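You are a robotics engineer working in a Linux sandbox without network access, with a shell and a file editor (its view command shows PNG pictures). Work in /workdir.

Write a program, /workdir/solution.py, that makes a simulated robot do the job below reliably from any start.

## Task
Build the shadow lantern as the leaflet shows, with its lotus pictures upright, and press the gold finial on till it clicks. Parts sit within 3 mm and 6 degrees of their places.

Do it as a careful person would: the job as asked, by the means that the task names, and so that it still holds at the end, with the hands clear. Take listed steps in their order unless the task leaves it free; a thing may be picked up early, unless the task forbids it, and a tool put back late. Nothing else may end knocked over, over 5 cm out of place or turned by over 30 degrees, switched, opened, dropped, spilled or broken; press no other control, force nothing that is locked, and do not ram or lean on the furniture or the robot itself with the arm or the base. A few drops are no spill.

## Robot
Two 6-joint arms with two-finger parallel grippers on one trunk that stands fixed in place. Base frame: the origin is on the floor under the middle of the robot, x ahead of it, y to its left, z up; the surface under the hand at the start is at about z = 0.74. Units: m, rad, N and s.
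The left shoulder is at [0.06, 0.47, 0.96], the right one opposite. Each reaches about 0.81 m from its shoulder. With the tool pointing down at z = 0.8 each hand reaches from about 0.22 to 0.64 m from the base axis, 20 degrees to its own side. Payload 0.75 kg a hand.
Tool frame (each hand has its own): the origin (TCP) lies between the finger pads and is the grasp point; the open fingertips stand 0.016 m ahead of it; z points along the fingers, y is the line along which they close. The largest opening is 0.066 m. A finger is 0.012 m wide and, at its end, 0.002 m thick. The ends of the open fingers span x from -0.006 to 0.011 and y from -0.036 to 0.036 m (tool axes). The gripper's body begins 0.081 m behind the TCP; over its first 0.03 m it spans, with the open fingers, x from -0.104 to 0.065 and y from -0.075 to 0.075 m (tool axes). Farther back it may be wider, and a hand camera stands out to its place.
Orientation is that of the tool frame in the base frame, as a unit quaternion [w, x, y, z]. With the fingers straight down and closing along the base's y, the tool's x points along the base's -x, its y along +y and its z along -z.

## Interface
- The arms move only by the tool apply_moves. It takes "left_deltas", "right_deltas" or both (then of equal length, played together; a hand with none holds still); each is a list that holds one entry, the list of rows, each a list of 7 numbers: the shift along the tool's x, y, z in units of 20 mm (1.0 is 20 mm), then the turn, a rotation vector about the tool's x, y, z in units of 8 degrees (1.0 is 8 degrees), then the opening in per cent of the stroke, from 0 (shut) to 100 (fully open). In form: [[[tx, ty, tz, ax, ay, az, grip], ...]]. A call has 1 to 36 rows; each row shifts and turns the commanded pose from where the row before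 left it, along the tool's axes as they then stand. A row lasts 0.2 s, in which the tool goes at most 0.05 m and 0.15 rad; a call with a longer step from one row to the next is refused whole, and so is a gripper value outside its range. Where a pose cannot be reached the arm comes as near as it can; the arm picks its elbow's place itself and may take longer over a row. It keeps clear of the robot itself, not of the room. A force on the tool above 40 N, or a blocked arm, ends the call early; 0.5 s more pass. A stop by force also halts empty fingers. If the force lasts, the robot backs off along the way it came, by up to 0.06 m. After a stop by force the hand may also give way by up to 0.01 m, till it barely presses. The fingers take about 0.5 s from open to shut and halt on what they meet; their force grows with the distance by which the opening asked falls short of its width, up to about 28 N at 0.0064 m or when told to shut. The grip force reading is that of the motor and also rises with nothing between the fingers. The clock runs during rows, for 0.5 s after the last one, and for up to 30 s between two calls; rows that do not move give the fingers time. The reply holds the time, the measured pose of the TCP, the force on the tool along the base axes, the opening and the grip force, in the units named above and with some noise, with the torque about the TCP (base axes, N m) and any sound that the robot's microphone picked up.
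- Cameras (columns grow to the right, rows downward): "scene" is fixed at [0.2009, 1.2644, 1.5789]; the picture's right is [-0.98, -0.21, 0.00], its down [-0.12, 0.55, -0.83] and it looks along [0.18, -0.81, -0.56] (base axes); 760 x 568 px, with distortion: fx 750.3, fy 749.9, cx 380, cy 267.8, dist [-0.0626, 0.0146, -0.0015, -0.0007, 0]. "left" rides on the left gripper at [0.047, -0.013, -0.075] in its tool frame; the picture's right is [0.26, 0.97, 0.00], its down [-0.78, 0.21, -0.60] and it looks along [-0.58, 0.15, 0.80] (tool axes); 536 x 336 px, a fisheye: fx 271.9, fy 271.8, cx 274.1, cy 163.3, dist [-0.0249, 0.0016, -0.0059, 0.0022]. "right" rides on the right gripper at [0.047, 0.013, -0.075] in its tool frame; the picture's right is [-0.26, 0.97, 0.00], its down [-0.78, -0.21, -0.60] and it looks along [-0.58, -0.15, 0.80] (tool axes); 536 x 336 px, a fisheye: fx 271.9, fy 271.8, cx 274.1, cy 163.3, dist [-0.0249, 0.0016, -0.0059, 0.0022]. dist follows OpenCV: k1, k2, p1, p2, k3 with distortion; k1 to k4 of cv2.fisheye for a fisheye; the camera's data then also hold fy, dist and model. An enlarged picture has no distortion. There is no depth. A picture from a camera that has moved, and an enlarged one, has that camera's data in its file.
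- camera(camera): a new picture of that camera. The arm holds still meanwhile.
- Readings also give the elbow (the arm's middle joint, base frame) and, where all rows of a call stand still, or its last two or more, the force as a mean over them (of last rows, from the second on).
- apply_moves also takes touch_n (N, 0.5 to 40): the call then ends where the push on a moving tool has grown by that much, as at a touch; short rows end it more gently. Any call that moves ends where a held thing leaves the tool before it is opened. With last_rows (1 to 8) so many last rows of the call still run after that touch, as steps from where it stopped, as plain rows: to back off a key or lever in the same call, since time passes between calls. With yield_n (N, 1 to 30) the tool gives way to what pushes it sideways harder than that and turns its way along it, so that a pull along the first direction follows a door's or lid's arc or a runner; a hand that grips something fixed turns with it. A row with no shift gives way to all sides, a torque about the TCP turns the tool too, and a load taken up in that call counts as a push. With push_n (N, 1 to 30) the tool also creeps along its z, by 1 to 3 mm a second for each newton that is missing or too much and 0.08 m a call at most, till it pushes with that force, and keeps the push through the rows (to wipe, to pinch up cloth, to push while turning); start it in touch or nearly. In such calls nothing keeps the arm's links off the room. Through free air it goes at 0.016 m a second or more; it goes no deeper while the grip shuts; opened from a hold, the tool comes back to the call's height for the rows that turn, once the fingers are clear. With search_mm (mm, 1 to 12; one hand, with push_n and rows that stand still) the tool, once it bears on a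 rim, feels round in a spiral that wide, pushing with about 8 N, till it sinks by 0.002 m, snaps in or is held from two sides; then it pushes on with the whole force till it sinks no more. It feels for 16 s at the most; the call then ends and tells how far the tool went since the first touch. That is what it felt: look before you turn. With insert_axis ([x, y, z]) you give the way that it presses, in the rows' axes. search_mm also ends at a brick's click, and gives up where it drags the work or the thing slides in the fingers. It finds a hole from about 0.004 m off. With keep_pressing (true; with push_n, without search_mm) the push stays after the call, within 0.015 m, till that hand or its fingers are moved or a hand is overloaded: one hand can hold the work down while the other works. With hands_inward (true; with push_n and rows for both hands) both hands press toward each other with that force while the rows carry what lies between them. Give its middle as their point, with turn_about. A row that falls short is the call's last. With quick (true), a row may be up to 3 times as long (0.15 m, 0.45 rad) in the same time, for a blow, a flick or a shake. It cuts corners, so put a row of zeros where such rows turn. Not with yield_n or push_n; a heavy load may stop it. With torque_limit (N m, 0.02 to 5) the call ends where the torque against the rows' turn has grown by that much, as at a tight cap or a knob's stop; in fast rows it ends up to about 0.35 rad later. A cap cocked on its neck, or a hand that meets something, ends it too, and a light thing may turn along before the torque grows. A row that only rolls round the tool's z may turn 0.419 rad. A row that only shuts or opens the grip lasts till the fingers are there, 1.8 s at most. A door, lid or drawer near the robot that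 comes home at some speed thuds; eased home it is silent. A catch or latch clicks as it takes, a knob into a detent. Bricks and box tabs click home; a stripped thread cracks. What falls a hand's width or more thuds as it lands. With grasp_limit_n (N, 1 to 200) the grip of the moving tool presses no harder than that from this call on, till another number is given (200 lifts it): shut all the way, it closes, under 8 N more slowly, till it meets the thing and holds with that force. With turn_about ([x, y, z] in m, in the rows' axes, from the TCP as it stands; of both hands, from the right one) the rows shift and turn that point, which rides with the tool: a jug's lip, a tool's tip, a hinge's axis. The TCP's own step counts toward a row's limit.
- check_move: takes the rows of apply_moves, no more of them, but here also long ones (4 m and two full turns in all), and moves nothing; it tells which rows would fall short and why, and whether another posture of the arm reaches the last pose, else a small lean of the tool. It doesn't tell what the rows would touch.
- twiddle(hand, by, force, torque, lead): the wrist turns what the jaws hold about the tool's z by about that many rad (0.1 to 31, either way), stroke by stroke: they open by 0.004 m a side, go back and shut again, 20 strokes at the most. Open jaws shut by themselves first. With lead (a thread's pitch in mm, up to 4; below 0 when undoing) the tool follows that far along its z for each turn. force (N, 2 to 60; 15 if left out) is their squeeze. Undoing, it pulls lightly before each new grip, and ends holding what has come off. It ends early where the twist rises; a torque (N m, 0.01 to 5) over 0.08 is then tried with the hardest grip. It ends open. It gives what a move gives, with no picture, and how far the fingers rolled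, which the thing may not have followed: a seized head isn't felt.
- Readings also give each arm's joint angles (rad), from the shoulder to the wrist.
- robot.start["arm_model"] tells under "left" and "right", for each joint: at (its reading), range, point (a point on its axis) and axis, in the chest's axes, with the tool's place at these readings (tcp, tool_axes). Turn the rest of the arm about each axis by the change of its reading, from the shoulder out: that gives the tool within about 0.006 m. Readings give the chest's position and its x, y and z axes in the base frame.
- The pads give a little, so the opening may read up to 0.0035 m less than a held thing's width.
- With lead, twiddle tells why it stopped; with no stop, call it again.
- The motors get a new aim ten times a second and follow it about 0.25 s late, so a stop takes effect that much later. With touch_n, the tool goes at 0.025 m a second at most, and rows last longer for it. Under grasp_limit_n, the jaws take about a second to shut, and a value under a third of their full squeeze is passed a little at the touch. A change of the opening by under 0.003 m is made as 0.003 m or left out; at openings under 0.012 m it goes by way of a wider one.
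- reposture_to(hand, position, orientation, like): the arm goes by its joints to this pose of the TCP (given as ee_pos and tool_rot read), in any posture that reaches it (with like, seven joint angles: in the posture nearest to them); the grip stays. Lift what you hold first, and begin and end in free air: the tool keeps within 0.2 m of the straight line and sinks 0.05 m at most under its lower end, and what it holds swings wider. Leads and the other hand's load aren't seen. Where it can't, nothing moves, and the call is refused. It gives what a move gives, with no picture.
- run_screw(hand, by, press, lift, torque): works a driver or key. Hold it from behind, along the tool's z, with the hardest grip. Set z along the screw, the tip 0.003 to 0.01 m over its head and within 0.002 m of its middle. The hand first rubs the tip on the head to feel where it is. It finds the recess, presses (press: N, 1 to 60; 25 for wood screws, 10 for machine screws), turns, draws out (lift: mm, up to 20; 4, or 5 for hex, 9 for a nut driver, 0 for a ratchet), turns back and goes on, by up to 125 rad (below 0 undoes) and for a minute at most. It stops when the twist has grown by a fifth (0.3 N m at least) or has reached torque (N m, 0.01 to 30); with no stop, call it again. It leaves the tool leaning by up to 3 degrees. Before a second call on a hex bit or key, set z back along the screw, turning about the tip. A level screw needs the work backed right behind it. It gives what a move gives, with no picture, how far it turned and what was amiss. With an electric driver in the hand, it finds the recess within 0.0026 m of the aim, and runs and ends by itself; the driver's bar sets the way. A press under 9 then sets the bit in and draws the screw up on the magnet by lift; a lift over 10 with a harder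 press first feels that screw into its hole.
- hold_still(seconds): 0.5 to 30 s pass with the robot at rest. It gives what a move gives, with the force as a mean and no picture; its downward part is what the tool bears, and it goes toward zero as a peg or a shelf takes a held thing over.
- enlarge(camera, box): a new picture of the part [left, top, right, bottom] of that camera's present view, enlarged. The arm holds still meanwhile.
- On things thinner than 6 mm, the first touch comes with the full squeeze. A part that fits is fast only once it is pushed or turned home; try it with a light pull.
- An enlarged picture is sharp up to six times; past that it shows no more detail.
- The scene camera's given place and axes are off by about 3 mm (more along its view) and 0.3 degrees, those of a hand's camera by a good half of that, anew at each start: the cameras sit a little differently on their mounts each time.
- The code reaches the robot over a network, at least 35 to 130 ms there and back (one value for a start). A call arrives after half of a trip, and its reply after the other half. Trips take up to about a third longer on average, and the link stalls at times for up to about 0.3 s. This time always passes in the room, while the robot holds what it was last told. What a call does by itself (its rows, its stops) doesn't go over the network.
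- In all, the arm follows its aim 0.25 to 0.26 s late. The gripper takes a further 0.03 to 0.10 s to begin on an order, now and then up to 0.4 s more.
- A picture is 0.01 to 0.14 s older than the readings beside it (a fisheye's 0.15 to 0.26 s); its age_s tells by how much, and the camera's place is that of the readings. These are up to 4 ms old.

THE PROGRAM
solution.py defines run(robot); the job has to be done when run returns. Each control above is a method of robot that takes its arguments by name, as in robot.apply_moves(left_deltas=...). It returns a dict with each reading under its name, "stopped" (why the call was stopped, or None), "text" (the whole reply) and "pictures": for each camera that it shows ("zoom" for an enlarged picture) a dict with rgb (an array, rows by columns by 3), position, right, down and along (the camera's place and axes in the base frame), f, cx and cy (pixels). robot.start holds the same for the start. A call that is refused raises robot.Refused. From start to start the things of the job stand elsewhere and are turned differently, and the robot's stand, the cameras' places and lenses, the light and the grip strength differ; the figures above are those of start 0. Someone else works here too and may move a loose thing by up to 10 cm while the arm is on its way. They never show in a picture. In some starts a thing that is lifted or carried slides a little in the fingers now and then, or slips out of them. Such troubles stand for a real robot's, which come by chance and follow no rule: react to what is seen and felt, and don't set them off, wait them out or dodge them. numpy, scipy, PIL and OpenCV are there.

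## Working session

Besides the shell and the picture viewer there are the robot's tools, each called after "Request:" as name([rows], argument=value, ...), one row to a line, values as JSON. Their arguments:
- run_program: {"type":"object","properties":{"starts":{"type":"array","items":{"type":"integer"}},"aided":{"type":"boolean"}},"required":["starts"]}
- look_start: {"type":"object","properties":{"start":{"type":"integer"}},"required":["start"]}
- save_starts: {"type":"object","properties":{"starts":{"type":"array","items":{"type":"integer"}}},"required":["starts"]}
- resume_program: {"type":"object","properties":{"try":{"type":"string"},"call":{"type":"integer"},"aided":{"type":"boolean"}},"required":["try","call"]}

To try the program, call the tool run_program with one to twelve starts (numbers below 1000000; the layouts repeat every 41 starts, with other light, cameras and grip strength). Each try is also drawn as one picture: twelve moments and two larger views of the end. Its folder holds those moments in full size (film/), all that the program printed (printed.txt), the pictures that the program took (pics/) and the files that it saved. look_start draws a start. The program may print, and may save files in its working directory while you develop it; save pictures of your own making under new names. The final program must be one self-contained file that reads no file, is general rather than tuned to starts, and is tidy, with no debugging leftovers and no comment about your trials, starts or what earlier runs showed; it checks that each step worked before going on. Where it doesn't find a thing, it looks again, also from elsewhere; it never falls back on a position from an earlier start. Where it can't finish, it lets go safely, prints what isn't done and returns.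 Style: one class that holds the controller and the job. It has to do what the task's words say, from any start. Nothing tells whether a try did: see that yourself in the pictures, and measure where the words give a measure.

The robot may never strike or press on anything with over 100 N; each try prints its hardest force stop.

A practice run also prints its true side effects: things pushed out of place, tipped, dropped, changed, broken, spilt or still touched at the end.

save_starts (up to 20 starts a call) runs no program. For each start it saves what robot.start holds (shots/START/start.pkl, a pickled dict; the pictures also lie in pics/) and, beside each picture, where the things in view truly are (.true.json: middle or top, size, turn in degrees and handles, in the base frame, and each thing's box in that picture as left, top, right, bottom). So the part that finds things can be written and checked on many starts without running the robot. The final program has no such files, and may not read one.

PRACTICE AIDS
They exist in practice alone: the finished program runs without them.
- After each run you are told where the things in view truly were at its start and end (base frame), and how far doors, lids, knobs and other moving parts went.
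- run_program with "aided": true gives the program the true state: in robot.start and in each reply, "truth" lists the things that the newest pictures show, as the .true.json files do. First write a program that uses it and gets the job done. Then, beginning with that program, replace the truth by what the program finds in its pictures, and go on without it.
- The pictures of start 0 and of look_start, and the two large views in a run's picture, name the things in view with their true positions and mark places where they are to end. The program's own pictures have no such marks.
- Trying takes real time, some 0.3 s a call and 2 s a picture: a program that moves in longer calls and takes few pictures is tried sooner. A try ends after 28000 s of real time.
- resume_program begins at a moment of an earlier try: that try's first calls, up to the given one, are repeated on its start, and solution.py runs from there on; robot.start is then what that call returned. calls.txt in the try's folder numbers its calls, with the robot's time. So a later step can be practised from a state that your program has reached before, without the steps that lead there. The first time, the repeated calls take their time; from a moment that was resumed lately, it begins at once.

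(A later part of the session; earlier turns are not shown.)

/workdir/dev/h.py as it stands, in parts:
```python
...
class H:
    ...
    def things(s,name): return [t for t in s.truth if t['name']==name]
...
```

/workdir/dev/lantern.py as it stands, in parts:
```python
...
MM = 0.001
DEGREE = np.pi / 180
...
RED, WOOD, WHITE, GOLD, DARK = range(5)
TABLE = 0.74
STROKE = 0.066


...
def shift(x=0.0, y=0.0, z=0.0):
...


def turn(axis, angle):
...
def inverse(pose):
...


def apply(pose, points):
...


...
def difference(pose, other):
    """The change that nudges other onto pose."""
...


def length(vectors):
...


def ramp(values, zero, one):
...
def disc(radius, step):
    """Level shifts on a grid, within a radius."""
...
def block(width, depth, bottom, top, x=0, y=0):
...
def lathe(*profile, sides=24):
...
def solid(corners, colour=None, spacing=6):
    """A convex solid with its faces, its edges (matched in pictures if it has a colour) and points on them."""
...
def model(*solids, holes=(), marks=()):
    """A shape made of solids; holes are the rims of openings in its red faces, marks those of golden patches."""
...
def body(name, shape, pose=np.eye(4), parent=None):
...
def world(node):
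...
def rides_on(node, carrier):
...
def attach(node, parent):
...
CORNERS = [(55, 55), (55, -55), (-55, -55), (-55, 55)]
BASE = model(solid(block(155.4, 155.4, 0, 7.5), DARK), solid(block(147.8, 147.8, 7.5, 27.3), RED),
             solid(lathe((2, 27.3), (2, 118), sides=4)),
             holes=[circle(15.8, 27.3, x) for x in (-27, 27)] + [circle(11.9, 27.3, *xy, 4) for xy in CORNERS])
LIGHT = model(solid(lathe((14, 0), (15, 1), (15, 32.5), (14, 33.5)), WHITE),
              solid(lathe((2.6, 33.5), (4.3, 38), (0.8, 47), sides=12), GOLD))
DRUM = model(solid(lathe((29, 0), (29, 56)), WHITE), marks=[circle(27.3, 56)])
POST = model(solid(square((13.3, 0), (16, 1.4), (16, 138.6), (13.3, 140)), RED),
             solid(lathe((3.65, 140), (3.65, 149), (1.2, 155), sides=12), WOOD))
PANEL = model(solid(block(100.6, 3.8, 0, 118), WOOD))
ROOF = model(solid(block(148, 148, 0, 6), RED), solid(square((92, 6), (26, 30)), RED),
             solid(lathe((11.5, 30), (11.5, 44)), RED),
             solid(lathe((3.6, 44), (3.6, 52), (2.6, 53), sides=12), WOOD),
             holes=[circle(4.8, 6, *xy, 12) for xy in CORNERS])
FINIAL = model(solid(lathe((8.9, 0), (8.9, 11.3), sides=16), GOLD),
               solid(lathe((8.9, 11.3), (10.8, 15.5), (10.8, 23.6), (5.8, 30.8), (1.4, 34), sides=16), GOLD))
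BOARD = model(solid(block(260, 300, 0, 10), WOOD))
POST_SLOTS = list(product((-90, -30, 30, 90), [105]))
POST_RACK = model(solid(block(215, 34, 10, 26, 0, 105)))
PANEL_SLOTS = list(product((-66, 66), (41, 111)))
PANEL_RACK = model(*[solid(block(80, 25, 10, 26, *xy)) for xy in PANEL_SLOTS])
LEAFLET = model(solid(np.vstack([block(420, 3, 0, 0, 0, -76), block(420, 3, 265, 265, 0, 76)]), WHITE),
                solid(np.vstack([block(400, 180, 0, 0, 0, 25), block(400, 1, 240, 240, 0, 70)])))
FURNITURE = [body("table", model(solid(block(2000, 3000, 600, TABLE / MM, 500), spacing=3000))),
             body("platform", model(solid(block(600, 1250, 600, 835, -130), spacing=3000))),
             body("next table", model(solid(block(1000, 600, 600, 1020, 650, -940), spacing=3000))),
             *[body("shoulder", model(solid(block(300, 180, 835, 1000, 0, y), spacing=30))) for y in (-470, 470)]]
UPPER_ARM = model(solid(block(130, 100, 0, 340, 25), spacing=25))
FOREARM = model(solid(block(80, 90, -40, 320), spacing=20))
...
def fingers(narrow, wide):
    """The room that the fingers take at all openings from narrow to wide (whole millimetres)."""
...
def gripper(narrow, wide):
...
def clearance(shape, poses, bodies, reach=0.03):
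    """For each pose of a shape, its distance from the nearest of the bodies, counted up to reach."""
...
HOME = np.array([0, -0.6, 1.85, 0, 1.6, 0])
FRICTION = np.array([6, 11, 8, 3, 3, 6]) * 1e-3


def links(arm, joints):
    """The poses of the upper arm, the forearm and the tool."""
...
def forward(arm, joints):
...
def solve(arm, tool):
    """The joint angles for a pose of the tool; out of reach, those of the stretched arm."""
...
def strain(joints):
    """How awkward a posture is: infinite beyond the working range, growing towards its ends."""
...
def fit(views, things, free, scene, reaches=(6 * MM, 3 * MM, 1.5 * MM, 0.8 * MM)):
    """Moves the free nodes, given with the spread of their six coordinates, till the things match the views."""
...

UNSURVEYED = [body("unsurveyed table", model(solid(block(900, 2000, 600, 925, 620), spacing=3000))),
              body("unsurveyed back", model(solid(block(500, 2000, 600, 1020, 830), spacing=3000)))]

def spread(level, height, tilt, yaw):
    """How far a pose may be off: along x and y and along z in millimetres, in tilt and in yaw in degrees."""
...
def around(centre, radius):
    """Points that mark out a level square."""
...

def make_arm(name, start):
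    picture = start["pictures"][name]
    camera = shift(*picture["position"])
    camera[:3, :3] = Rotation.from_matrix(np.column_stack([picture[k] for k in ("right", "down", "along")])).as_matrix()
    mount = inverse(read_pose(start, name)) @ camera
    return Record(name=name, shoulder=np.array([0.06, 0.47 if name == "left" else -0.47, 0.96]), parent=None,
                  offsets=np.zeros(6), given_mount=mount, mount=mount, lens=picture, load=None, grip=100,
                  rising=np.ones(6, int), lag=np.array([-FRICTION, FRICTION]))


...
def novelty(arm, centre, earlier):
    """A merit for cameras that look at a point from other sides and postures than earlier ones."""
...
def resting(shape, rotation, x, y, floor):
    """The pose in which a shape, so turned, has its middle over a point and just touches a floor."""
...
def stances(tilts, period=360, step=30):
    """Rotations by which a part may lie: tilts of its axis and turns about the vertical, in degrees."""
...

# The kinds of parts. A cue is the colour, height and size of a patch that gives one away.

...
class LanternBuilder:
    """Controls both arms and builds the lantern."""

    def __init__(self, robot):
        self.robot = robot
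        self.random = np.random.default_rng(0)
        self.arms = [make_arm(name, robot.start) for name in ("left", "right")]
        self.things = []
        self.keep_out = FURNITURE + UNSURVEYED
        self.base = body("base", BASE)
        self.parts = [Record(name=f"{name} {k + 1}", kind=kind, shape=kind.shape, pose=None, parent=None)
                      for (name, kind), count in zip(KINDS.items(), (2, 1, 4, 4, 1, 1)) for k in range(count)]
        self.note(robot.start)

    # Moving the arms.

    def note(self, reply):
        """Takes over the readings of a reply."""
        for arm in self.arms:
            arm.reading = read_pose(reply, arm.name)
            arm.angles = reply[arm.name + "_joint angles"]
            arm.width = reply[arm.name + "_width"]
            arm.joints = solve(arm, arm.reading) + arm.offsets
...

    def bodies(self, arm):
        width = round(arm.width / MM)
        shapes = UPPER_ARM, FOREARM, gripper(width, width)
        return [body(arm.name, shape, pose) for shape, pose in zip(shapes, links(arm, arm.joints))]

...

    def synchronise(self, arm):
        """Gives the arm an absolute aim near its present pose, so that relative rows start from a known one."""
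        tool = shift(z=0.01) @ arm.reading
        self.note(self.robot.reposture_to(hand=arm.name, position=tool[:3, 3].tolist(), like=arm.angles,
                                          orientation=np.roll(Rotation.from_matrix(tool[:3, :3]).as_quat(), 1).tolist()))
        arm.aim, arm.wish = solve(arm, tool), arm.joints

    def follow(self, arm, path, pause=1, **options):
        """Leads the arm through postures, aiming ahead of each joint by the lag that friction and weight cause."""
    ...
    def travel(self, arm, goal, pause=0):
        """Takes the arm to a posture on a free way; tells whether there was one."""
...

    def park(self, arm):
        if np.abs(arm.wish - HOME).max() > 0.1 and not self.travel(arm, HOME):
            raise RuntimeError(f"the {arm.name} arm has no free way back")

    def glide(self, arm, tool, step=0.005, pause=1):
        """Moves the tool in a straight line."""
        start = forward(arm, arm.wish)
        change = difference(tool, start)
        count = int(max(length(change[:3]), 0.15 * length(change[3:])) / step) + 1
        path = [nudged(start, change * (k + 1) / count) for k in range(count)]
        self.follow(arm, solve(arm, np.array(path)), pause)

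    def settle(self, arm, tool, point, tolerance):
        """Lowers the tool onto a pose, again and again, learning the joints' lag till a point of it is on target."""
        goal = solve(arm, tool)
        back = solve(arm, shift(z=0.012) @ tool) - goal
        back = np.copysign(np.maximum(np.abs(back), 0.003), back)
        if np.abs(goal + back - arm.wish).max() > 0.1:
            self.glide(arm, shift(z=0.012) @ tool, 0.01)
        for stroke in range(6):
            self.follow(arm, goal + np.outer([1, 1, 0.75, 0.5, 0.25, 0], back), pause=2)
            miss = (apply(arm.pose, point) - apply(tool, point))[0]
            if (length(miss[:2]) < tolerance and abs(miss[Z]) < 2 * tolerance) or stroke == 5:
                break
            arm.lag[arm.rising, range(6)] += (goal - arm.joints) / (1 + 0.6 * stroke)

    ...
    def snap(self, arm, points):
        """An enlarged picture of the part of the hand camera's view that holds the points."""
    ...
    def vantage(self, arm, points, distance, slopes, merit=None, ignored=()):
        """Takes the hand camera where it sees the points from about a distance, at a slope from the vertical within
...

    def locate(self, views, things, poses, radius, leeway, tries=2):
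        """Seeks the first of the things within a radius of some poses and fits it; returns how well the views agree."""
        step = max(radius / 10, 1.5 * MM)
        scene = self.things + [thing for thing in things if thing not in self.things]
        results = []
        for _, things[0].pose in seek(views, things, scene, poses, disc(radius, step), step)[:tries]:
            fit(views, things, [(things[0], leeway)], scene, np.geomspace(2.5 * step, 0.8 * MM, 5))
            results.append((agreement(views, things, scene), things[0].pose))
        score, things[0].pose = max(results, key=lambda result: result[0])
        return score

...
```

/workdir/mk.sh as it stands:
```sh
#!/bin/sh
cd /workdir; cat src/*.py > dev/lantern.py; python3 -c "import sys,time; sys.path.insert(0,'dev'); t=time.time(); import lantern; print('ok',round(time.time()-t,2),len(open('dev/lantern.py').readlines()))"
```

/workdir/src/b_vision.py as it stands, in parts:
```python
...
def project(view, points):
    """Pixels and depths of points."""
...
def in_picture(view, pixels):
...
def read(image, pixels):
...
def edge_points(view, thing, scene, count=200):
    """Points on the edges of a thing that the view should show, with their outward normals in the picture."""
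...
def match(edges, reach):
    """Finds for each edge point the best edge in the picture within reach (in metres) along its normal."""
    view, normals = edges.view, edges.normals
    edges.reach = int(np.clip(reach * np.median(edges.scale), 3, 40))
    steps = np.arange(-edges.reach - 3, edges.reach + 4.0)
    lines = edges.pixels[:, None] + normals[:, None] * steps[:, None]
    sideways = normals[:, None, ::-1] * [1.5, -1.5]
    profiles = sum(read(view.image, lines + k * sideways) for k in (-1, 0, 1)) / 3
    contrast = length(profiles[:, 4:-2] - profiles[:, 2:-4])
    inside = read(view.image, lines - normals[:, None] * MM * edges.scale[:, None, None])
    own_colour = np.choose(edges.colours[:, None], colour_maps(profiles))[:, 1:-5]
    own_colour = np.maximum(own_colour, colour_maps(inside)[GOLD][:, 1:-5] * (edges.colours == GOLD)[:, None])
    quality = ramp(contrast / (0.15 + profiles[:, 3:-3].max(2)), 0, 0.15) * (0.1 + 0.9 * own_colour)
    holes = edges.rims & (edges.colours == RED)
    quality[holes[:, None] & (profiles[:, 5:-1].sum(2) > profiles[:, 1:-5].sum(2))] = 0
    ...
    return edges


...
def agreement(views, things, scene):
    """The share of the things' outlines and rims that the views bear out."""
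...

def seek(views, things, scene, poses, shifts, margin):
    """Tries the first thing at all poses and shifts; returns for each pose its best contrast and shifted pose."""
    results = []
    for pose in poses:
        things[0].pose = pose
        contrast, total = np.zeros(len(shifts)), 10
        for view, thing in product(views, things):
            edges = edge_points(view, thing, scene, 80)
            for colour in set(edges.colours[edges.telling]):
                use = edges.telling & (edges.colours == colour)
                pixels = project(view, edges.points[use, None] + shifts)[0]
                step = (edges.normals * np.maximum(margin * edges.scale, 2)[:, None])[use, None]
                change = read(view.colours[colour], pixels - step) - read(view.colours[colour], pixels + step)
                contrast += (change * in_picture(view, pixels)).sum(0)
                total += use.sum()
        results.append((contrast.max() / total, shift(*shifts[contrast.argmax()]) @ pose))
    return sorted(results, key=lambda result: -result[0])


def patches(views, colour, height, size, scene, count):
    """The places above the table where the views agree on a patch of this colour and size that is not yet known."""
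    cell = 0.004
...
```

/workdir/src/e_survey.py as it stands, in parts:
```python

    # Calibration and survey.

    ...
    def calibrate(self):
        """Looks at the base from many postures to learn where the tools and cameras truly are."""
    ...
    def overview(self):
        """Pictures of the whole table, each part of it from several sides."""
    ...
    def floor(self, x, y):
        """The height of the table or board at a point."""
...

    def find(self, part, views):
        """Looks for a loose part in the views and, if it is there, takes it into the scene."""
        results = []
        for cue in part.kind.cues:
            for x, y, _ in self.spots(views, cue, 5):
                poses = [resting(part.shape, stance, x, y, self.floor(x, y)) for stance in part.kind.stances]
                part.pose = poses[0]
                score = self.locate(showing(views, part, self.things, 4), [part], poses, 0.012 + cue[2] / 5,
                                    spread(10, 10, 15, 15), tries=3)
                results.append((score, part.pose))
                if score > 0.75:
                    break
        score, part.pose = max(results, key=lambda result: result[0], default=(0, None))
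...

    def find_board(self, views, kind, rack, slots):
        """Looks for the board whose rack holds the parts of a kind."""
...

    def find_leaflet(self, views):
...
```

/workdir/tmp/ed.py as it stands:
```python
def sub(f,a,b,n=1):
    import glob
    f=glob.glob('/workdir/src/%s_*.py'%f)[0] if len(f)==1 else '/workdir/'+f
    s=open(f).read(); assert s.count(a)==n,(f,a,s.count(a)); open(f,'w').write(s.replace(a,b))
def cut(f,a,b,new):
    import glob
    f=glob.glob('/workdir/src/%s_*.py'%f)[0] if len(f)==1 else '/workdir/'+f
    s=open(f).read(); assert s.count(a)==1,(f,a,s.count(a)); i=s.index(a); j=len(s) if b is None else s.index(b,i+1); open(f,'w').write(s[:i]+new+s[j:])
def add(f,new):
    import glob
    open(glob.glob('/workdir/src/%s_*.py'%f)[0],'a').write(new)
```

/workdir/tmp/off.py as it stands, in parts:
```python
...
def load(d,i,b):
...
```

View /workdir/tmp/m.png

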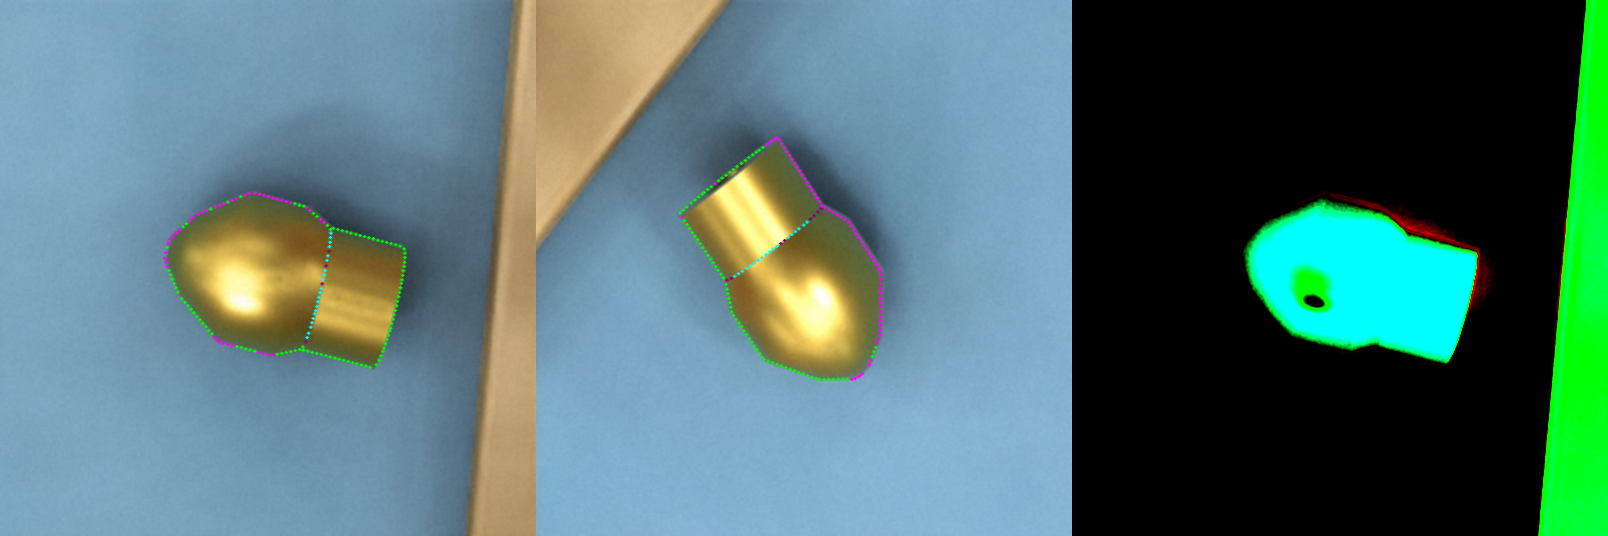

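```bash
cd /workdir/tmp; python3 - <<'E'
from ed import *
sub('b',"lines - normals[:, None] * MM * edges.scale[:, None, None])","lines - normals[:, None] * 1.8 * MM * edges.scale[:, None, None])")
sub('a',"lathe((8.9, 11.3), (10.8, 15.5), (10.8, 23.6), (5.8, 30.8), (1.4, 34), sides=16)","lathe((8.9, 11.3), (10.9, 15.5), (10.9, 23.6), (5.8, 31), (1.6, 34), sides=16)")
sub('a',"STROKE = 0.066\n","LAYER = TABLE + 0.065\nSTROKE = 0.066\n")
cut('b',"def seek(","def patches(",'''def seek(views, things, scene, poses, shifts, margin):
    """Tries the first thing at all poses and shifts; returns for each pose its best contrast and shifted pose."""
    moves = shifts if things[0].parent is None else shifts @ world(things[0].parent)[:3, :3].T
    results = []
    for pose in poses:
        things[0].pose = pose
        contrast, total = np.zeros(len(shifts)), 10
        for view, thing in product(views, things):
            edges = edge_points(view, thing, scene, 80)
            for colour in set(edges.colours[edges.telling]):
                use = edges.telling & (edges.colours == colour)
                pixels = project(view, edges.points[use, None] + moves)[0]
                step = (edges.normals * np.maximum(margin * edges.scale, 2)[:, None])[use, None]
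                change = read(view.colours[colour], pixels - step) - read(view.colours[colour], pixels + step)
                contrast += (change * in_picture(view, pixels)).sum(0)
                total += use.sum()
        results.append((contrast.max() / total, shift(*shifts[contrast.argmax()]) @ pose))
    return sorted(results, key=lambda result: -result[0])


''')
sub('c','''UNSURVEYED = [body("unsurveyed table", model(solid(block(900, 2000, 600, 925, 620), spacing=3000))),
''','''LOOSE_THINGS = [body("loose things", model(solid(block(2000, 3000, 600, LAYER / MM, 500), spacing=3000)))]
UNSURVEYED = [body("unsurveyed table", model(solid(block(900, 2000, 600, 925, 620), spacing=3000))),
''')
sub('c','''def make_arm(''','''def middle(thing):
    return apply(world(thing), thing.shape.centre)[0]


def outline(thing, margin=0.0):
    """The corners of a box round a thing."""
    ends = zip(thing.shape.low - margin, thing.shape.high + margin)
    return apply(world(thing), np.array(list(product(*ends))))


def make_arm(''')
sub('c',"rising=np.ones(6, int), lag=np.array([-FRICTION, FRICTION]))","rising=np.ones(6, int), lag=np.array([-FRICTION, FRICTION]), reserved=[])")
cut('c',"# The kinds of parts.",None,'''# The kinds of parts and the ways to hold them.

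def turns(count):
    return turn(Z, np.arange(count) * 2 * np.pi / count)


def grasps(depth, *holds, swivels=(0,)):
    """Poses of the tool in a part's frame. A hold gives x and z of the point between the pads, which lies depth
    ahead of the TCP, and the first and last tilt of the tool; all in millimetres and degrees."""
    return np.array([turn(Z, swivel * DEGREE) @ shift(x * MM, 0, z * MM) @ turn(Y, np.pi + tilt * DEGREE)
                     @ turn(Z, flip) @ shift(-3 * MM, 0, -depth * MM)
                     for x, z, first, last in holds for tilt in range(first, last + 1, 15)
                     for swivel in swivels for flip in (0, np.pi)])


def opening(kind, slack):
    """The width, in whole millimetres, that leaves some slack on either side of a part."""
    return min(round(kind.thickness + 2 * slack), round(STROKE / MM))


def clear_of(tools, height):
    """How far the tool has to rise from each pose for its fingers to be above a height."""
    return height - apply(tools, fingers(0, 0).corners)[..., Z].min(-1)


def headroom(tools, shape, pose, mouth=0.0):
    """How far above each pose of the tool it is free to travel, both with and without the part at its pose."""
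    heights = apply(pose, shape.corners)[:, Z]
    return np.maximum(clear_of(tools, max(heights.max(), LAYER)), max(LAYER - heights.min(), mouth)) + 0.022


def make_seat(name, parent, x, y, z, yaw, mouth):
    """The place of a part on its parent; mouth is how far above it the two first meet."""
    return Record(name=name, kind=KINDS[name], parent=parent, mouth=mouth * MM, part=None,
                  pose=shift(x * MM, y * MM, z * MM) @ turn(Z, yaw * DEGREE))


# A cue is the colour, height and size of a patch that gives a part away. Turns are those that leave it looking the
# same, drops the heights above its seat at which it may be let go, and squeeze the hardest grip that it bears.
KINDS = {
    "tea light": Record(shape=LIGHT, cue=(WHITE, 0.025, 0.022), stances=stances((0, 70, 90)), turns=turns(24),
                        grasps=grasps(8, (0, 23, 0, 90)), thickness=30, squeeze=200, drops=(3, 6, 9), slender=False),
    "drum": Record(shape=DRUM, cue=(GOLD, 0.06, 0.045), stances=stances((0, 17), step=45), turns=turns(24),
                   grasps=grasps(4, (0, 42, 0, 75)), thickness=58, squeeze=6, drops=(0,), slender=False),
    "post": Record(shape=POST, cue=(RED, 0.015, 0.014), stances=stances([90], step=8), turns=turns(4),
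                   grasps=grasps(3, (0, 125, 0, 45), (0, 110, 30, 90), (0, 70, 60, 90)),
                   thickness=16, squeeze=200, drops=(0,), slender=True),
    "panel": Record(shape=PANEL, cue=(GOLD, 0.008, 0.08), stances=stances([90], step=8), turns=turns(2),
                    grasps=grasps(4, *[(x, 114, 0, 60) for x in (-25, 0, 25)], (44, 112, 30, 90), (47, 70, 60, 90)),
                    thickness=4, squeeze=200, drops=(0, 12, 24), slender=True),
    "roof": Record(shape=ROOF, cue=(RED, 0.025, 0.12), stances=stances([0], 90, 6), turns=turns(4),
                   grasps=grasps(9, (0, 39, 0, 45), swivels=range(0, 90, 15)),
                   thickness=23, squeeze=200, drops=(0,), slender=False),
    "finial": Record(shape=FINIAL, cue=(GOLD, 0.015, 0.016), stances=stances((0, 90, 110)), turns=turns(24),
                     grasps=grasps(9, (0, 19.5, 0, 90)), thickness=22, squeeze=200, drops=(0,), slender=False),
}
MEETINGS = (shift(*np.array(list(product((0.3, 0.38, 0.46), np.arange(-0.2, 0.3, 0.1), (0.86, 0.94)))).T)[:, None]
            @ turns(24)).reshape(-1, 4, 4)
''')

cut('d',"    def __init__(","    # Moving the arms.",'''    def __init__(self, robot):
        self.robot = robot
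        self.random = np.random.default_rng(0)
        self.arms = [make_arm(name, robot.start) for name in ("left", "right")]
        self.things = []
        self.keep_out = UNSURVEYED
        self.base = body("base", BASE)
        self.parts = [Record(name=f"{name} {k + 1}", kind=kind, shape=kind.shape, pose=None, parent=None)
                      for (name, kind), count in zip(KINDS.items(), (2, 1, 4, 4, 1, 1)) for k in range(count)]
        self.seats = [*[make_seat("tea light", self.base, x, 0, 7.5, 0, 20) for x in (-27, 27)],
                      make_seat("drum", self.base, 0, 0, 66, 0, 52),
                      *[make_seat("post", self.base, x, y, 7.5, 0, 20) for x, y in CORNERS],
                      *[make_seat("panel", self.base, 0, y, 27.3, 0, 135) for y in (-55, 55)],
                      *[make_seat("panel", self.base, x, 0, 27.3, 90, 135) for x in (-55, 55)],
                      make_seat("roof", self.base, 0, 0, 147.5, 0, 15),
                      make_seat("finial", self.parts[-2], 0, 0, 44, 0, 9)]
        self.note(robot.start)

''')
cut('d',"    def bodies(","    def synchronise(",'''    def nearest(self, point):
        return min(self.arms, key=lambda arm: length(arm.shoulder - point))

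    def bodies(self, arm, joints=None):
        width = round(arm.width / MM)
        shapes = UPPER_ARM, FOREARM, gripper(width, width)
        poses = links(arm, arm.joints if joints is None else joints)
        return [body(arm.name, shape, pose) for shape, pose in zip(shapes, poses)]

    def obstacles(self, *ignored):
        return FURNITURE + [thing for thing in self.things if not any(rides_on(thing, x) for x in ignored)]

    def room(self, arm, postures):
        """For each posture, the distance of the arm and its load from everything else."""
        upper, fore, tool = links(arm, postures)
        other = self.other(arm)
        other_arm = [link for joints in [other.joints, *other.reserved] for link in self.bodies(other, joints)]
        obstacles = self.keep_out + self.obstacles(arm) + other_arm
        gaps = [clearance(self.bodies(arm)[2].shape, tool, obstacles), clearance(FOREARM, fore, obstacles),
                clearance(UPPER_ARM, upper, other_arm)]
        if arm.load:
            gaps.append(clearance(arm.load.shape, tool @ arm.load.pose, obstacles))
        return np.min(gaps, axis=0)

''')
cut('d',"    def park(","    def glide(",'''    def reach(self, arm, joints):
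        if not self.travel(arm, joints):
            raise RuntimeError(f"the {arm.name} arm has no free way")

    def park(self, arm):
        if np.abs(arm.wish - HOME).max() > 0.1:
            self.reach(arm, HOME)

''')
sub('d',"    def settle(self, arm, tool, point, tolerance):","    def settle(self, arm, tool, tolerance, point=np.zeros(3)):")
add('d','''
    def open_fingers(self, arm, width):
        """Sets the fingers to a width in millimetres."""
        arm.grip = 100 * width * MM / STROKE
        for _ in range(4):
            if abs(arm.width / MM - width) > 2.5:
                self.follow(arm, [], pause=2)

    def holds(self, arm, part):
        return part.kind.thickness / 2 < arm.width / MM < part.kind.thickness + 3

    def grip(self, arm, part):
        """Shuts the fingers on a part and makes it the arm's load."""
        arm.grip = 0
        for _ in range(4):
            before = arm.width
            self.follow(arm, [], pause=2, grasp_limit_n=part.kind.squeeze)
            if abs(arm.width - before) < 0.7 * MM:
                break
        if not self.holds(arm, part):
            self.open_fingers(arm, opening(part.kind, 8))
            raise RuntimeError(f"the {arm.name} hand missed the {part.name}")
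        attach(part, arm)
        arm.load = part

    def release(self, arm):
        part, arm.load = arm.load, None
        if part.parent is arm:
            attach(part, None)
        self.open_fingers(arm, opening(part.kind, 5))
''')
cut('e',"    def locate(","    # Calibration and survey.",'''    def look_round(self, arm, focus, frame, distance, slopes, count, ignored):
        """Pictures of the frame points from different sides, taken where the focus points are in plain view."""
        views, earlier = [], []
        for _ in range(count):
            if self.vantage(arm, focus, distance, slopes, novelty(arm, focus.mean(0), earlier), ignored):
                earlier.append(arm.joints)
                views.append(self.snap(arm, frame))
        return views

    def locate(self, views, things, poses, radius, leeway, tries=2):
        """Seeks the first of the things within a radius of some poses and fits it; returns how well the views agree.
        A thing on the table is sought on the level, a held one in the plane of the pads."""
        step = max(radius / 10, 1.5 * MM)
        shifts = disc(radius, step)[:, [X, Z, Y] if things[0].parent in self.arms else [X, Y, Z]]
        scene = self.things + [thing for thing in things if thing not in self.things]
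        results = []
        for _, things[0].pose in seek(views, things, scene, poses, shifts, step)[:tries]:
            copies = [Record(**vars(view)) for view in views]
            free = [(things[0], leeway)] + [(view, spread(0.5, 0.5, 0.12, 0.12)) for view in copies if len(views) > 1]
            fit(copies, things, free, scene, np.geomspace(2.5 * step, 0.8 * MM, 5))
            results.append((agreement(copies, things, scene), things[0].pose))
        score, things[0].pose = max(results, key=lambda result: result[0])
        return score

    def examine(self, arm, part, poses, radius):
        """Looks closely at the place where a resting part should be and fits it; tells whether it is there."""
        part.pose = poses[0]
        focus = (outline(part) + middle(part)) / 2
        views = self.look_round(arm, focus, outline(part, radius + 0.005), 0.15 + part.shape.radius, (10, 55), 2, [part])
        if views and self.locate(views, [part], poses, radius, spread(8, 8, 10, 10), 3) > 0.55:
            return True
        part.pose = poses[0]
        return False

''')
cut('e',"    def find(self","    def find_board(",'''    def find(self, part, views):
        """Examines the spots where the views suggest a loose part; takes it into the scene if it is there."""
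        for x, y, _ in self.spots(views, part.kind.cue, 3):
            poses = [resting(part.shape, stance, x, y, self.floor(x, y)) for stance in part.kind.stances]
            arm = self.nearest(poses[0][:3, 3])
            self.park(self.other(arm))
            if self.examine(arm, part, poses, 0.012 + part.kind.cue[2] / 5):
                self.things.append(part)
                return True
        return False

''')
add('e','''    def take_stock(self):
        """Finds the leaflet, the boards and all parts, looking at the table from new sides while some are missing."""
        views = []
        for _ in range(4):
            views = self.overview() + views[:20]
            known = [thing.name for thing in self.things]
            if "leaflet" not in known:
                self.find_leaflet(views)
            for kind, rack, slots in ("post", POST_RACK, POST_SLOTS), ("panel", PANEL_RACK, PANEL_SLOTS):
                if kind + " board" not in known:
                    self.find_board(views, kind, rack, slots)
            if sum(thing.shape in (BOARD, LEAFLET) for thing in self.things) == 3:
                self.keep_out = LOOSE_THINGS
                missing = sorted((part for part in self.parts if part not in self.things), key=lambda x: -x.shape.radius)
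                if all([self.find(part, views) for part in missing]):
                    return
        raise LookupError("not everything was found on the table")

''')
open('/workdir/src/f_plan.py','w').write('''    # Planning. Costs are infinite where a thing cannot be done.

    def hold_costs(self, arm, part, pose, tools, slack, mouth=0.0):
        """The cost of holding a part that is at a pose with the tool at each of some poses, reached from above."""
        flat = tools.reshape(-1, 4, 4)
        lifts = np.outer([0, 0.1, 0.4, 1], headroom(flat, part.shape, pose, mouth))
        postures = solve(arm, shift(z=lifts) @ flat)
        costs = strain(postures).max(0) + np.ptp(postures[..., 3], axis=0) ** 2 + 0.4 * (1 + flat[:, Z, Z])
        usable = np.flatnonzero(costs < 8)
        costs[costs >= 8] = np.inf
        _, fore, tool = links(arm, postures[:, usable].reshape(-1, 6))
        hand = gripper(part.kind.thickness, opening(part.kind, slack))
        gaps = np.minimum(clearance(hand, tool, self.obstacles(part), 0.012),
                          clearance(FOREARM, fore, self.obstacles(part)) - 0.015).reshape(4, -1).min(0)
        costs[usable] += np.where(gaps > MM, 2 * ramp(gaps, 0.012, 0) ** 2, np.inf)
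        return costs.reshape(tools.shape[:-2])

    def seating(self, arm, part, holds, seat):
        """For each hold, the least cost of putting the part on a seat, and the pose of the tool as it lets go."""
        drops = shift(z=np.array(part.kind.drops) * MM)
        tools = ((drops @ world(seat))[:, None] @ part.kind.turns).reshape(-1, 1, 4, 4) @ holds
        costs = self.hold_costs(arm, part, world(seat), tools, 5, seat.mouth)
        costs += 0.4 * np.arange(len(drops)).repeat(len(part.kind.turns))[:, None]
        return costs.min(0), tools[costs.argmin(0), range(len(holds))]

    def via_hand(self, giver, part, holds, costs, seat):
        """The best way to pass a part to the other hand in the air."""
        taker, kind = self.other(giver), part.kind
        ends = np.tile(self.seating(taker, part, kind.grasps, seat)[0], len(kind.turns))
        takes = (kind.turns[:, None] @ kind.grasps).reshape(-1, 4, 4)[np.isfinite(ends)]
        backs = shift(z=np.array([[0], [-0.025], [-0.05]]))
        taking = strain(solve(taker, MEETINGS[:, None, None] @ takes @ backs)).max(1) + ends[np.isfinite(ends)]
        obstacles = LOOSE_THINGS + self.obstacles(part)
        taking[clearance(part.shape, MEETINGS, obstacles) < 0.025] = np.inf
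        hand, ways = gripper(kind.thickness, opening(kind, 8)), []
        for k in [k for k in np.argsort(costs)[:25] if np.isfinite(costs[k]) and len(takes)]:
            gaps = clearance(hand, (takes @ backs).reshape(-1, 4, 4), [body("giver", hand, holds[k])]).reshape(3, -1)
            giving = strain(solve(giver, MEETINGS[:, None] @ holds[k] @ backs[:, 0])).max(1)
            totals = costs[k] + giving[:, None] + taking + np.where(gaps.min(0) > 0.01, -30 * gaps.min(0), np.inf)
            ways += [(totals[m].min(), k, m, totals[m].argmin()) for m in np.argsort(totals.min(1))[:10]]
        for cost, k, m, t in sorted(ways)[:60]:
            meeting = MEETINGS[m]
            first = links(giver, solve(giver, meeting @ holds[k])[None])
            second = links(taker, solve(taker, meeting @ takes[t])[None])
            between_them = [body("giver", shape, pose[0]) for shape, pose in zip((UPPER_ARM, FOREARM), first)]
            gaps = [clearance(hand, first[2], obstacles), clearance(hand, second[2], obstacles + between_them),
                    clearance(FOREARM, first[1], obstacles), clearance(FOREARM, second[1], obstacles + between_them)]
            if np.min(gaps) > 0.025:
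                return Record(cost=cost + 3, arm=giver, hold=k, seat=None, tool=meeting @ holds[k], take=takes[t])
        return Record(cost=np.inf)

    def free_spots(self, part):
        """Poses in which a part can stand upright on a flat, free piece of the table or of a board."""
        reach = part.shape.high[X] + 0.01
        poses = np.array([shift(x, y, self.floor(x, y))
                          for x, y in product(np.arange(0.26, 0.56, 0.02), np.arange(-0.3, 0.42, 0.02))
                          if np.ptp([self.floor(*point[:2]) for point in around([x, y, 0], reach)]) == 0])
        others = [thing for thing in self.things if thing is not part and thing.shape is not BOARD]
        return poses[clearance(part.shape, poses, others, 0.04) > 0.035]

    def via_table(self, giver, part, holds, costs, seat):
        """The best way to stand a part on the table and take it anew."""
        kind, spots = part.kind, self.free_spots(part)
        takes = kind.turns[:, None] @ kind.grasps
        ends = [self.seating(arm, part, kind.grasps, seat)[0] for arm in self.arms]
        rough = (strain(solve(giver, spots[:, None, None] @ (kind.turns[:, None] @ holds))) + costs).min((1, 2))
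        rough += np.min([(strain(solve(arm, spots[:, None, None] @ takes)) + end).min((1, 2))
                         for arm, end in zip(self.arms, ends)], axis=0)
        ways = [Record(cost=np.inf)]
        while len(ways) < 7 and np.isfinite(rough).any():
            spot = spots[rough.argmin()]
            rough[length((spots - spot)[:, :3, 3]) < 0.05] = np.inf
            stand = Record(name="stand", pose=spot, parent=None, mouth=0.0)
            firsts, tools = self.seating(giver, part, holds, stand)
            second = min((self.hold_costs(arm, part, spot, spot @ takes, 8) + end).min()
                         for arm, end in zip(self.arms, ends))
            k = (costs + firsts).argmin()
            ways.append(Record(cost=costs[k] + firsts[k] + second + 2, arm=giver, hold=k, seat=stand, tool=tools[k]))
        return min(ways, key=lambda way: way.cost)

    def plan(self, part, seat, starts):
        """The best way to a seat from some starts, each an arm with holds on the part and their costs."""
        ways = []
        for arm, holds, costs in starts:
            ends, tools = self.seating(arm, part, holds, seat)
            k = (costs + ends).argmin()
            ways.append(Record(cost=costs[k] + ends[k], arm=arm, hold=k, seat=seat, tool=tools[k]))
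        if min(way.cost for way in ways) > 4.5:
            relay = self.via_hand if part.kind.slender else self.via_table
            ways += [relay(arm, part, holds, costs, seat) for arm, holds, costs in starts if np.isfinite(costs).any()]
        best = min(ways, key=lambda way: way.cost)
        if not np.isfinite(best.cost):
            raise RuntimeError(f"there is no way to bring the {part.name} to its place")
        return best

    def plan_pick(self, part, seat):
        """The arm and the pose of its tool with which to pick up a part."""
        tools = (world(part) @ part.kind.turns)[:, None] @ part.kind.grasps
        costs = {arm.name: self.hold_costs(arm, part, world(part), tools, 8) for arm in self.arms}
        way = self.plan(part, seat, [(arm, part.kind.grasps, costs[arm.name].min(0)) for arm in self.arms])
        return way.arm, tools[costs[way.arm.name][:, way.hold].argmin(), way.hold]

''')
import os; os.remove('/workdir/src/f_job.py')
open('/workdir/src/g_job.py','w').write('''    # Handling the parts.

    def forget(self, part):
        """Notes that a part is no longer where it was thought to be."""
        attach(part, None)
        self.things.remove(part)

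    def search(self, part):
        """Finds a lost part, first near the place where it was last, then anywhere on the table."""
        centre = np.append(middle(part)[:2], TABLE)
        arm = self.nearest(centre)
        self.park(self.other(arm))
        views = self.look_round(arm, around(centre, 0.08), around(centre, 0.17), 0.33, (0, 35), 3, [])
        if not self.find(part, views):
            self.take_stock()

    def pick(self, part, seat):
        """Picks up a resting part by a grasp that suits the rest of its way."""
        if part not in self.things:
            self.search(part)
        arm = self.nearest(middle(part))
        self.park(self.other(arm))
        if not self.examine(arm, part, [part.pose], 0.009):
            self.forget(part)
            raise RuntimeError(f"the {part.name} is no longer where it was")
        arm, tool = self.plan_pick(part, seat)
        self.park(self.other(arm))
        hold = inverse(part.pose) @ tool
        lift = shift(z=headroom(tool, part.shape, part.pose))
        self.reach(arm, solve(arm, lift @ tool))
        self.open_fingers(arm, opening(part.kind, 8))
        self.glide(arm, shift(z=clear_of(tool, outline(part)[:, Z].max() + 0.01)) @ tool, 0.015, pause=2)
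        view = self.snap(arm, outline(part, 0.01))
        if len(edge_points(view, part, self.things).points) > 60:
            if self.locate([view], [part], [part.pose], 0.003, spread(0.7, 0.3, 0.3, 0.5)) < 0.4:
                self.forget(part)
                raise RuntimeError(f"the {part.name} has been moved")
            tool = part.pose @ hold
        self.settle(arm, tool, 0.8 * MM)
        self.grip(arm, part)
        self.glide(arm, shift(z=0.02) @ tool, pause=0)
        self.glide(arm, lift @ tool, 0.015, pause=0)

    def measure(self, arm, seat, count):
        """Fits the arm's load, and with it what carries its seat, to pictures from both hands."""
        part, watcher = arm.load, self.other(arm)
        carriers = [seat.parent] if seat and seat.parent else []
        carriers += [thing for thing in self.things if thing.shape is POST and thing.parent in carriers]
        focus = outline(part)[::2]
        if carriers:
            focus = np.vstack([focus, outline(body("mouth", part.shape, shift(z=seat.mouth) @ world(seat)))[::2]])
        frame = np.vstack([outline(part, 0.01), around(focus.mean(0) - [0, 0, 0.02], 0.05)])
        views = self.look_round(watcher, focus, frame, 0.17 + part.shape.radius, (45, 85), count, [part, *carriers])
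        views = (views or [self.snap(watcher, frame)]) + [self.snap(arm, frame)]
        return views, carriers

    def refit(self, arm, views, carriers, slide):
        """Fits the load, which may have slid in the fingers, and the carriers to the views."""
        part = arm.load
        pivots = turn(Y, np.array([0, -4, 4, -8, 8, -12, 12, -18, 18, -25, 25]) * DEGREE) if slide else np.eye(4)[None]
        leeway = np.array([3 * MM, MM, 3 * MM, 1.5 * DEGREE, 4 * DEGREE, 1.5 * DEGREE])
        if slide:
            self.locate(views, [part], pivots @ part.pose, slide, leeway)
        free = [(part, leeway), (views[-1], spread(0.3, 0.3, 0.08, 0.08))]
        free += [(view, spread(1, 1, 0.2, 0.2)) for view in views[:-1]]
        free += [(x, spread(2, 0.01, 0.001, 1.5) if x is self.base else spread(1.5, 0.7, 0.4, 1.5)) for x in carriers[:1]]
        fit(views, [part, *carriers], free, self.things, (3 * MM, 1.5 * MM, 0.8 * MM, 0.8 * MM))
        return agreement(views, [part], self.things), agreement(views, carriers, self.things) if carriers else 1

    def hand_over(self, giver, way):
        """Passes the load to the other hand in the air."""
        part, taker = giver.load, self.other(giver)
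        self.park(taker)
        self.reach(giver, solve(giver, way.tool))
        self.check_view(giver, None, 2, 0.012)
        tool = world(part) @ way.take
        self.open_fingers(taker, opening(part.kind, 8))
        self.reach(taker, solve(taker, tool @ shift(z=-0.05)))
        self.glide(taker, tool, 0.01, pause=0)
        self.settle(taker, tool, 0.8 * MM)
        self.grip(taker, part)
        self.release(giver)
        self.glide(giver, way.tool @ shift(z=-0.05), 0.01, pause=0)
        self.park(giver)

    def check_view(self, arm, seat, count, slide):
        views, carriers = self.measure(arm, seat, count)
        own, carried = self.refit(arm, views, carriers, slide)
        if min(own, carried) < 0.4:
            raise RuntimeError(f"the {arm.load.name} was not seen clearly")

    def lower(self, arm, tool, stages):
        """Lowers the tool to each of some heights above a pose; tells whether nothing held it up."""
        for height in stages:
            self.glide(arm, shift(z=height) @ tool, 0.004)
            if arm.pose[Z, 3] > tool[Z, 3] + height + 3 * MM:
                return False
        return True

    def place(self, arm, way):
        """Puts the load on a seat and lets go of it."""
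        part, seat, watcher = arm.load, way.seat, self.other(arm)
        spot = inverse(world(seat)) @ way.tool @ part.pose
        drop = spot[Z, 3] if seat.parent else 0
        spot[:3, 3] = 0

        def tool(height=0.0):
            return shift(z=height) @ world(seat) @ spot @ inverse(part.pose)

        lift = headroom(tool(), part.shape, world(seat), seat.mouth)
        self.park(watcher)
        self.reach(arm, solve(arm, tool(lift)))
        arm.reserved = solve(arm, np.array([tool(), tool(lift / 2), tool(lift)]))
        self.glide(arm, tool(seat.mouth + 0.022), 0.01)
        self.check_view(arm, seat, 1, 0.012)
        for attempt in range(4):
            self.settle(arm, tool(seat.mouth + 0.005), 0.7 * MM, part.pose[:3, 3])
            self.check_view(arm, seat, 2, 0.003)
            self.settle(arm, tool(seat.mouth + 0.005), 0.4 * MM, part.pose[:3, 3])
            stages = [height for height in seat.mouth - np.array([7, 14, 21, 28, 55, 85]) * MM if height > drop + 2 * MM]
            if self.lower(arm, tool(), stages + [drop]) or (part.shape is FINIAL and seat.parent):
                break
            self.glide(arm, tool(seat.mouth + 0.012))
        else:
            raise RuntimeError(f"the {part.name} does not go into its place")
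        if part.shape is FINIAL and seat.parent:
            self.press(arm, tool())
        top = tool(lift)
        self.release(arm)
        self.glide(arm, shift(z=0.02) @ forward(arm, arm.wish), pause=0)
        self.glide(arm, top, 0.015, pause=0)
        arm.reserved = []
        part.pose = world(seat) @ spot

    def press(self, arm, tool):
        """Presses the load straight down, harder and harder, till it clicks."""
        goal = solve(arm, tool)
        levers = (forward(arm, goal + 1e-4 * np.eye(6)) @ arm.load.pose - tool @ arm.load.pose)[:, Z, 3] / 1e-4
        for force in range(8, 41, 4):
            self.follow(arm, [goal - force * levers / STIFFNESS], pause=2)
            if "click" in self.reply["text"]:
                break
        self.follow(arm, [goal], pause=2)

    def check_seat(self, part, seat):
        """Looks whether a part sits in its place and, if so, makes it a piece of the lantern."""
        wanted = part.pose
        arm = self.nearest(middle(part))
        frame = outline(part, 0.03)
        views = [self.snap(self.other(arm), frame), self.snap(arm, frame)]
        fit(views, [part, seat.parent], [(part, spread(2, 4, 3, 2))] + [(view, spread(1, 1, 0.2, 0.2)) for view in views],
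            self.things)
        score = agreement(views, [part], self.things)
        miss = difference(part.pose @ shift(*part.shape.centre), wanted @ shift(*part.shape.centre))
        if score > 0.4 and length(miss[:3]) < 2.5 * MM and length(miss[3:5]) < 5 * DEGREE:
            part.pose = part.pose if part.shape is ROOF else wanted
            attach(part, seat.parent)
            seat.part = part
        return score, miss

    def recover(self):
        """After a mishap, notes what has left the fingers and lifts both hands clear."""
        for arm in self.arms:
            arm.reserved = []
            if arm.load and not self.holds(arm, arm.load):
                part, arm.load = arm.load, None
                if part.parent is arm:
                    self.forget(part)
                self.open_fingers(arm, opening(part.kind, 8))
            postures = solve(arm, shift(z=np.arange(0, 0.16, 0.01)) @ forward(arm, arm.wish))
            postures = postures[np.isfinite(strain(postures))]
            if len(postures):
                self.follow(arm, postures[:np.minimum(self.room(arm, postures), 0.02).argmax() + 1])

    def install(self, seat):
        """Brings a part to a seat, going on from the state of things after each mishap."""
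        placed = [other.part for other in self.seats]
        part = min((part for part in self.parts if part.kind is seat.kind and part not in placed),
                   key=lambda part: length(middle(part) - self.nearest(middle(part)).shoulder))
        for _ in range(14):
            try:
                if part.parent not in self.arms:
                    self.pick(part, seat)
                arm = part.parent
                way = self.plan(part, seat, [(arm, inverse(part.pose)[None], np.zeros(1))])
                if way.seat is None:
                    self.hand_over(arm, way)
                    continue
                self.place(arm, way)
                if way.seat is seat:
                    self.check_seat(part, seat)
                if seat.part:
                    return
            except RuntimeError as mishap:
                print(f"Trying again, since {mishap}.")
                self.recover()
        raise LookupError(f"the {part.name} could not be put in its place")

    def build(self):
        """Fills the seats in the leaflet's order; of equal ones, that farthest from the arms comes first."""
        def rank(seat):
            point = world(seat)[:3, 3]
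            return list(KINDS).index(seat.name), -length(point - self.nearest(point).shoulder)

        for seat in sorted(self.seats, key=rank):
            if not seat.part:
                self.install(seat)

    def run(self):
        for arm in self.arms:
            self.synchronise(arm)
            self.park(arm)
        self.calibrate()
        self.take_stock()
        self.build()
        for arm in self.arms:
            self.park(arm)


def run(robot):
    LanternBuilder(robot).run()
''')
sub('a',"FRICTION = np.array([6, 11, 8, 3, 3, 6]) * 1e-3\n","FRICTION = np.array([6, 11, 8, 3, 3, 6]) * 1e-3\nSTIFFNESS = np.array([43, 265, 227, 78, 37, 10.4])\n")
E
tail -5 ../src/e_survey.py; ../mk.sh; python3 - <<'E'
import pickle
T=pickle.load(open('/workdir/tmp/truths.pkl','rb')); print(type(T),len(T)); 
for t in T[0]: print({k:v for k,v in t.items() if k!='box'})
print([k for k in T if not any('leaflet' in t['name'] and 'lantern' in t['name'] for t in T[k])])
print({k:len([t for t in T[k] if 'lantern' in t['name'] or 'tea' in t['name'] or 'lotus' in t['name'] or 'drum' in t['name']]) for k in T})
E
```

```text
        self.locate(near, [leaflet], yawed(leaflet.pose, -24, 24, 6), 0.16, spread(20, 2, 0.3, 5))
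        score = self.locate(near, [leaflet], [leaflet.pose], 0.03, spread(10, 2, 0.5, 3))
        if score > 0.3:
            self.things.append(leaflet)
        return score > 0.3
ok 0.45 1069
<class 'dict'> 29
{'name': 'lantern base', 'centre': [0.442, 0.119, 0.799], 'size': [0.156, 0.156, 0.118], 'yaw': -97.0, 'tilt': 0, 'foot_top_z': [0.74, 0.858]}
{'name': 'lantern post', 'centre': [0.492, 0.477, 0.827], 'size': [0.016, 0.016, 0.155], 'yaw': -92.0, 'tilt': 0, 'foot_top_z': [0.75, 0.905]}
{'name': 'lantern post', 'centre': [0.489, 0.417, 0.827], 'size': [0.016, 0.016, 0.155], 'yaw': -92.0, 'tilt': 0, 'foot_top_z': [0.75, 0.905]}
{'name': 'lantern post', 'centre': [0.487, 0.357, 0.827], 'size': [0.016, 0.016, 0.155], 'yaw': -92.0, 'tilt': 0, 'foot_top_z': [0.75, 0.905]}
{'name': 'lantern post', 'centre': [0.484, 0.297, 0.827], 'size': [0.016, 0.016, 0.155], 'yaw': -92.0, 'tilt': 0, 'foot_top_z': [0.75, 0.905]}
{'name': 'lantern roof', 'centre': [0.329, 0.502, 0.776], 'size': [0.148, 0.148, 0.053], 'yaw': -149.0, 'tilt': 0, 'foot_top_z': [0.75, 0.803]}
{'name': 'lotus panel', 'centre': [0.44, -0.057, 0.809], 'size': [0.101, 0.004, 0.118], 'yaw': -89.0, 'tilt': 2, 'foot_top_z': [0.75, 0.868]}
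{'name': 'lotus panel', 'centre': [0.443, -0.189, 0.809], 'size': [0.101, 0.004, 0.118], 'yaw': -89.0, 'tilt': 2, 'foot_top_z': [0.75, 0.868]}
{'name': 'lotus panel', 'centre': [0.51, -0.055, 0.809], 'size': [0.101, 0.004, 0.118], 'yaw': -89.0, 'tilt': 2, 'foot_top_z': [0.75, 0.868]}
{'name': 'lotus panel', 'centre': [0.513, -0.187, 0.809], 'size': [0.101, 0.004, 0.118], 'yaw': -89.0, 'tilt': 2, 'foot_top_z': [0.75, 0.868]}
{'name': 'battery tea light', 'centre': [0.278, 0.11, 0.764], 'size': [0.03, 0.03, 0.047], 'yaw': 93.0, 'tilt': 0, 'foot_top_z': [0.74, 0.787]}
{'name': 'battery tea light', 'centre': [0.279, -0.158, 0.773], 'size': [0.03, 0.03, 0.047], 'yaw': -43.0, 'tilt': 0, 'foot_top_z': [0.75, 0.797]}
{'name': 'shadow drum', 'centre': [0.288, -0.009, 0.778], 'size': [0.058, 0.058, 0.056], 'yaw': 61.0, 'tilt': 0, 'foot_top_z': [0.75, 0.806]}
{'name': 'lantern finial', 'centre': [0.566, 0.513, 0.751], 'size': [0.022, 0.022, 0.034], 'yaw': 2.0, 'tilt': 90, 'foot_top_z': [0.738, 0.764]}
{'name': 'lantern panel board', 'centre': [0.398, -0.124, 0.753], 'size': [0.26, 0.3, 0.026], 'yaw': -89.0, 'tilt': 0, 'foot_top_z': [0.74, 0.766]}
{'name': 'lantern post board', 'centre': [0.383, 0.392, 0.753], 'size': [0.26, 0.3, 0.026], 'yaw': -92.0, 'tilt': 0, 'foot_top_z': [0.74, 0.766]}
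[0, 1, 2, 3, 4, 6, 7, 8, 9, 10, 11, 12, 13, 14, 15, 16, 17, 18, 19, 20, 21, 23, 24, 26, 28, 29]
{0: 16, 1: 16, 2: 16, 3: 16, 4: 16, 5: 16, 6: 16, 7: 14, 8: 16, 9: 16, 10: 16, 11: 16, 12: 16, 13: 16, 14: 16, 15: 16, 16: 15, 17: 16, 18: 16, 19: 16, 20: 16, 21: 16, 22: 16, 23: 16, 24: 16, 25: 16, 26: 16, 28: 15, 29: 16}Traceback (most recent call last):
  File "<stdin>", line 187, in <module>
  File "/workdir/tmp/ed.py", line 8, in cut
    s=open(f).read(); assert s.count(a)==1,(f,a,s.count(a)); i=s.index(a); j=len(s) if b is None else s.index(b,i+1); open(f,'w').write(s[:i]+new+s[j:])
                             ^^^^^^^^^^^^^
AssertionError: ('/workdir/src/e_survey.py', '    def locate(', 0)
```

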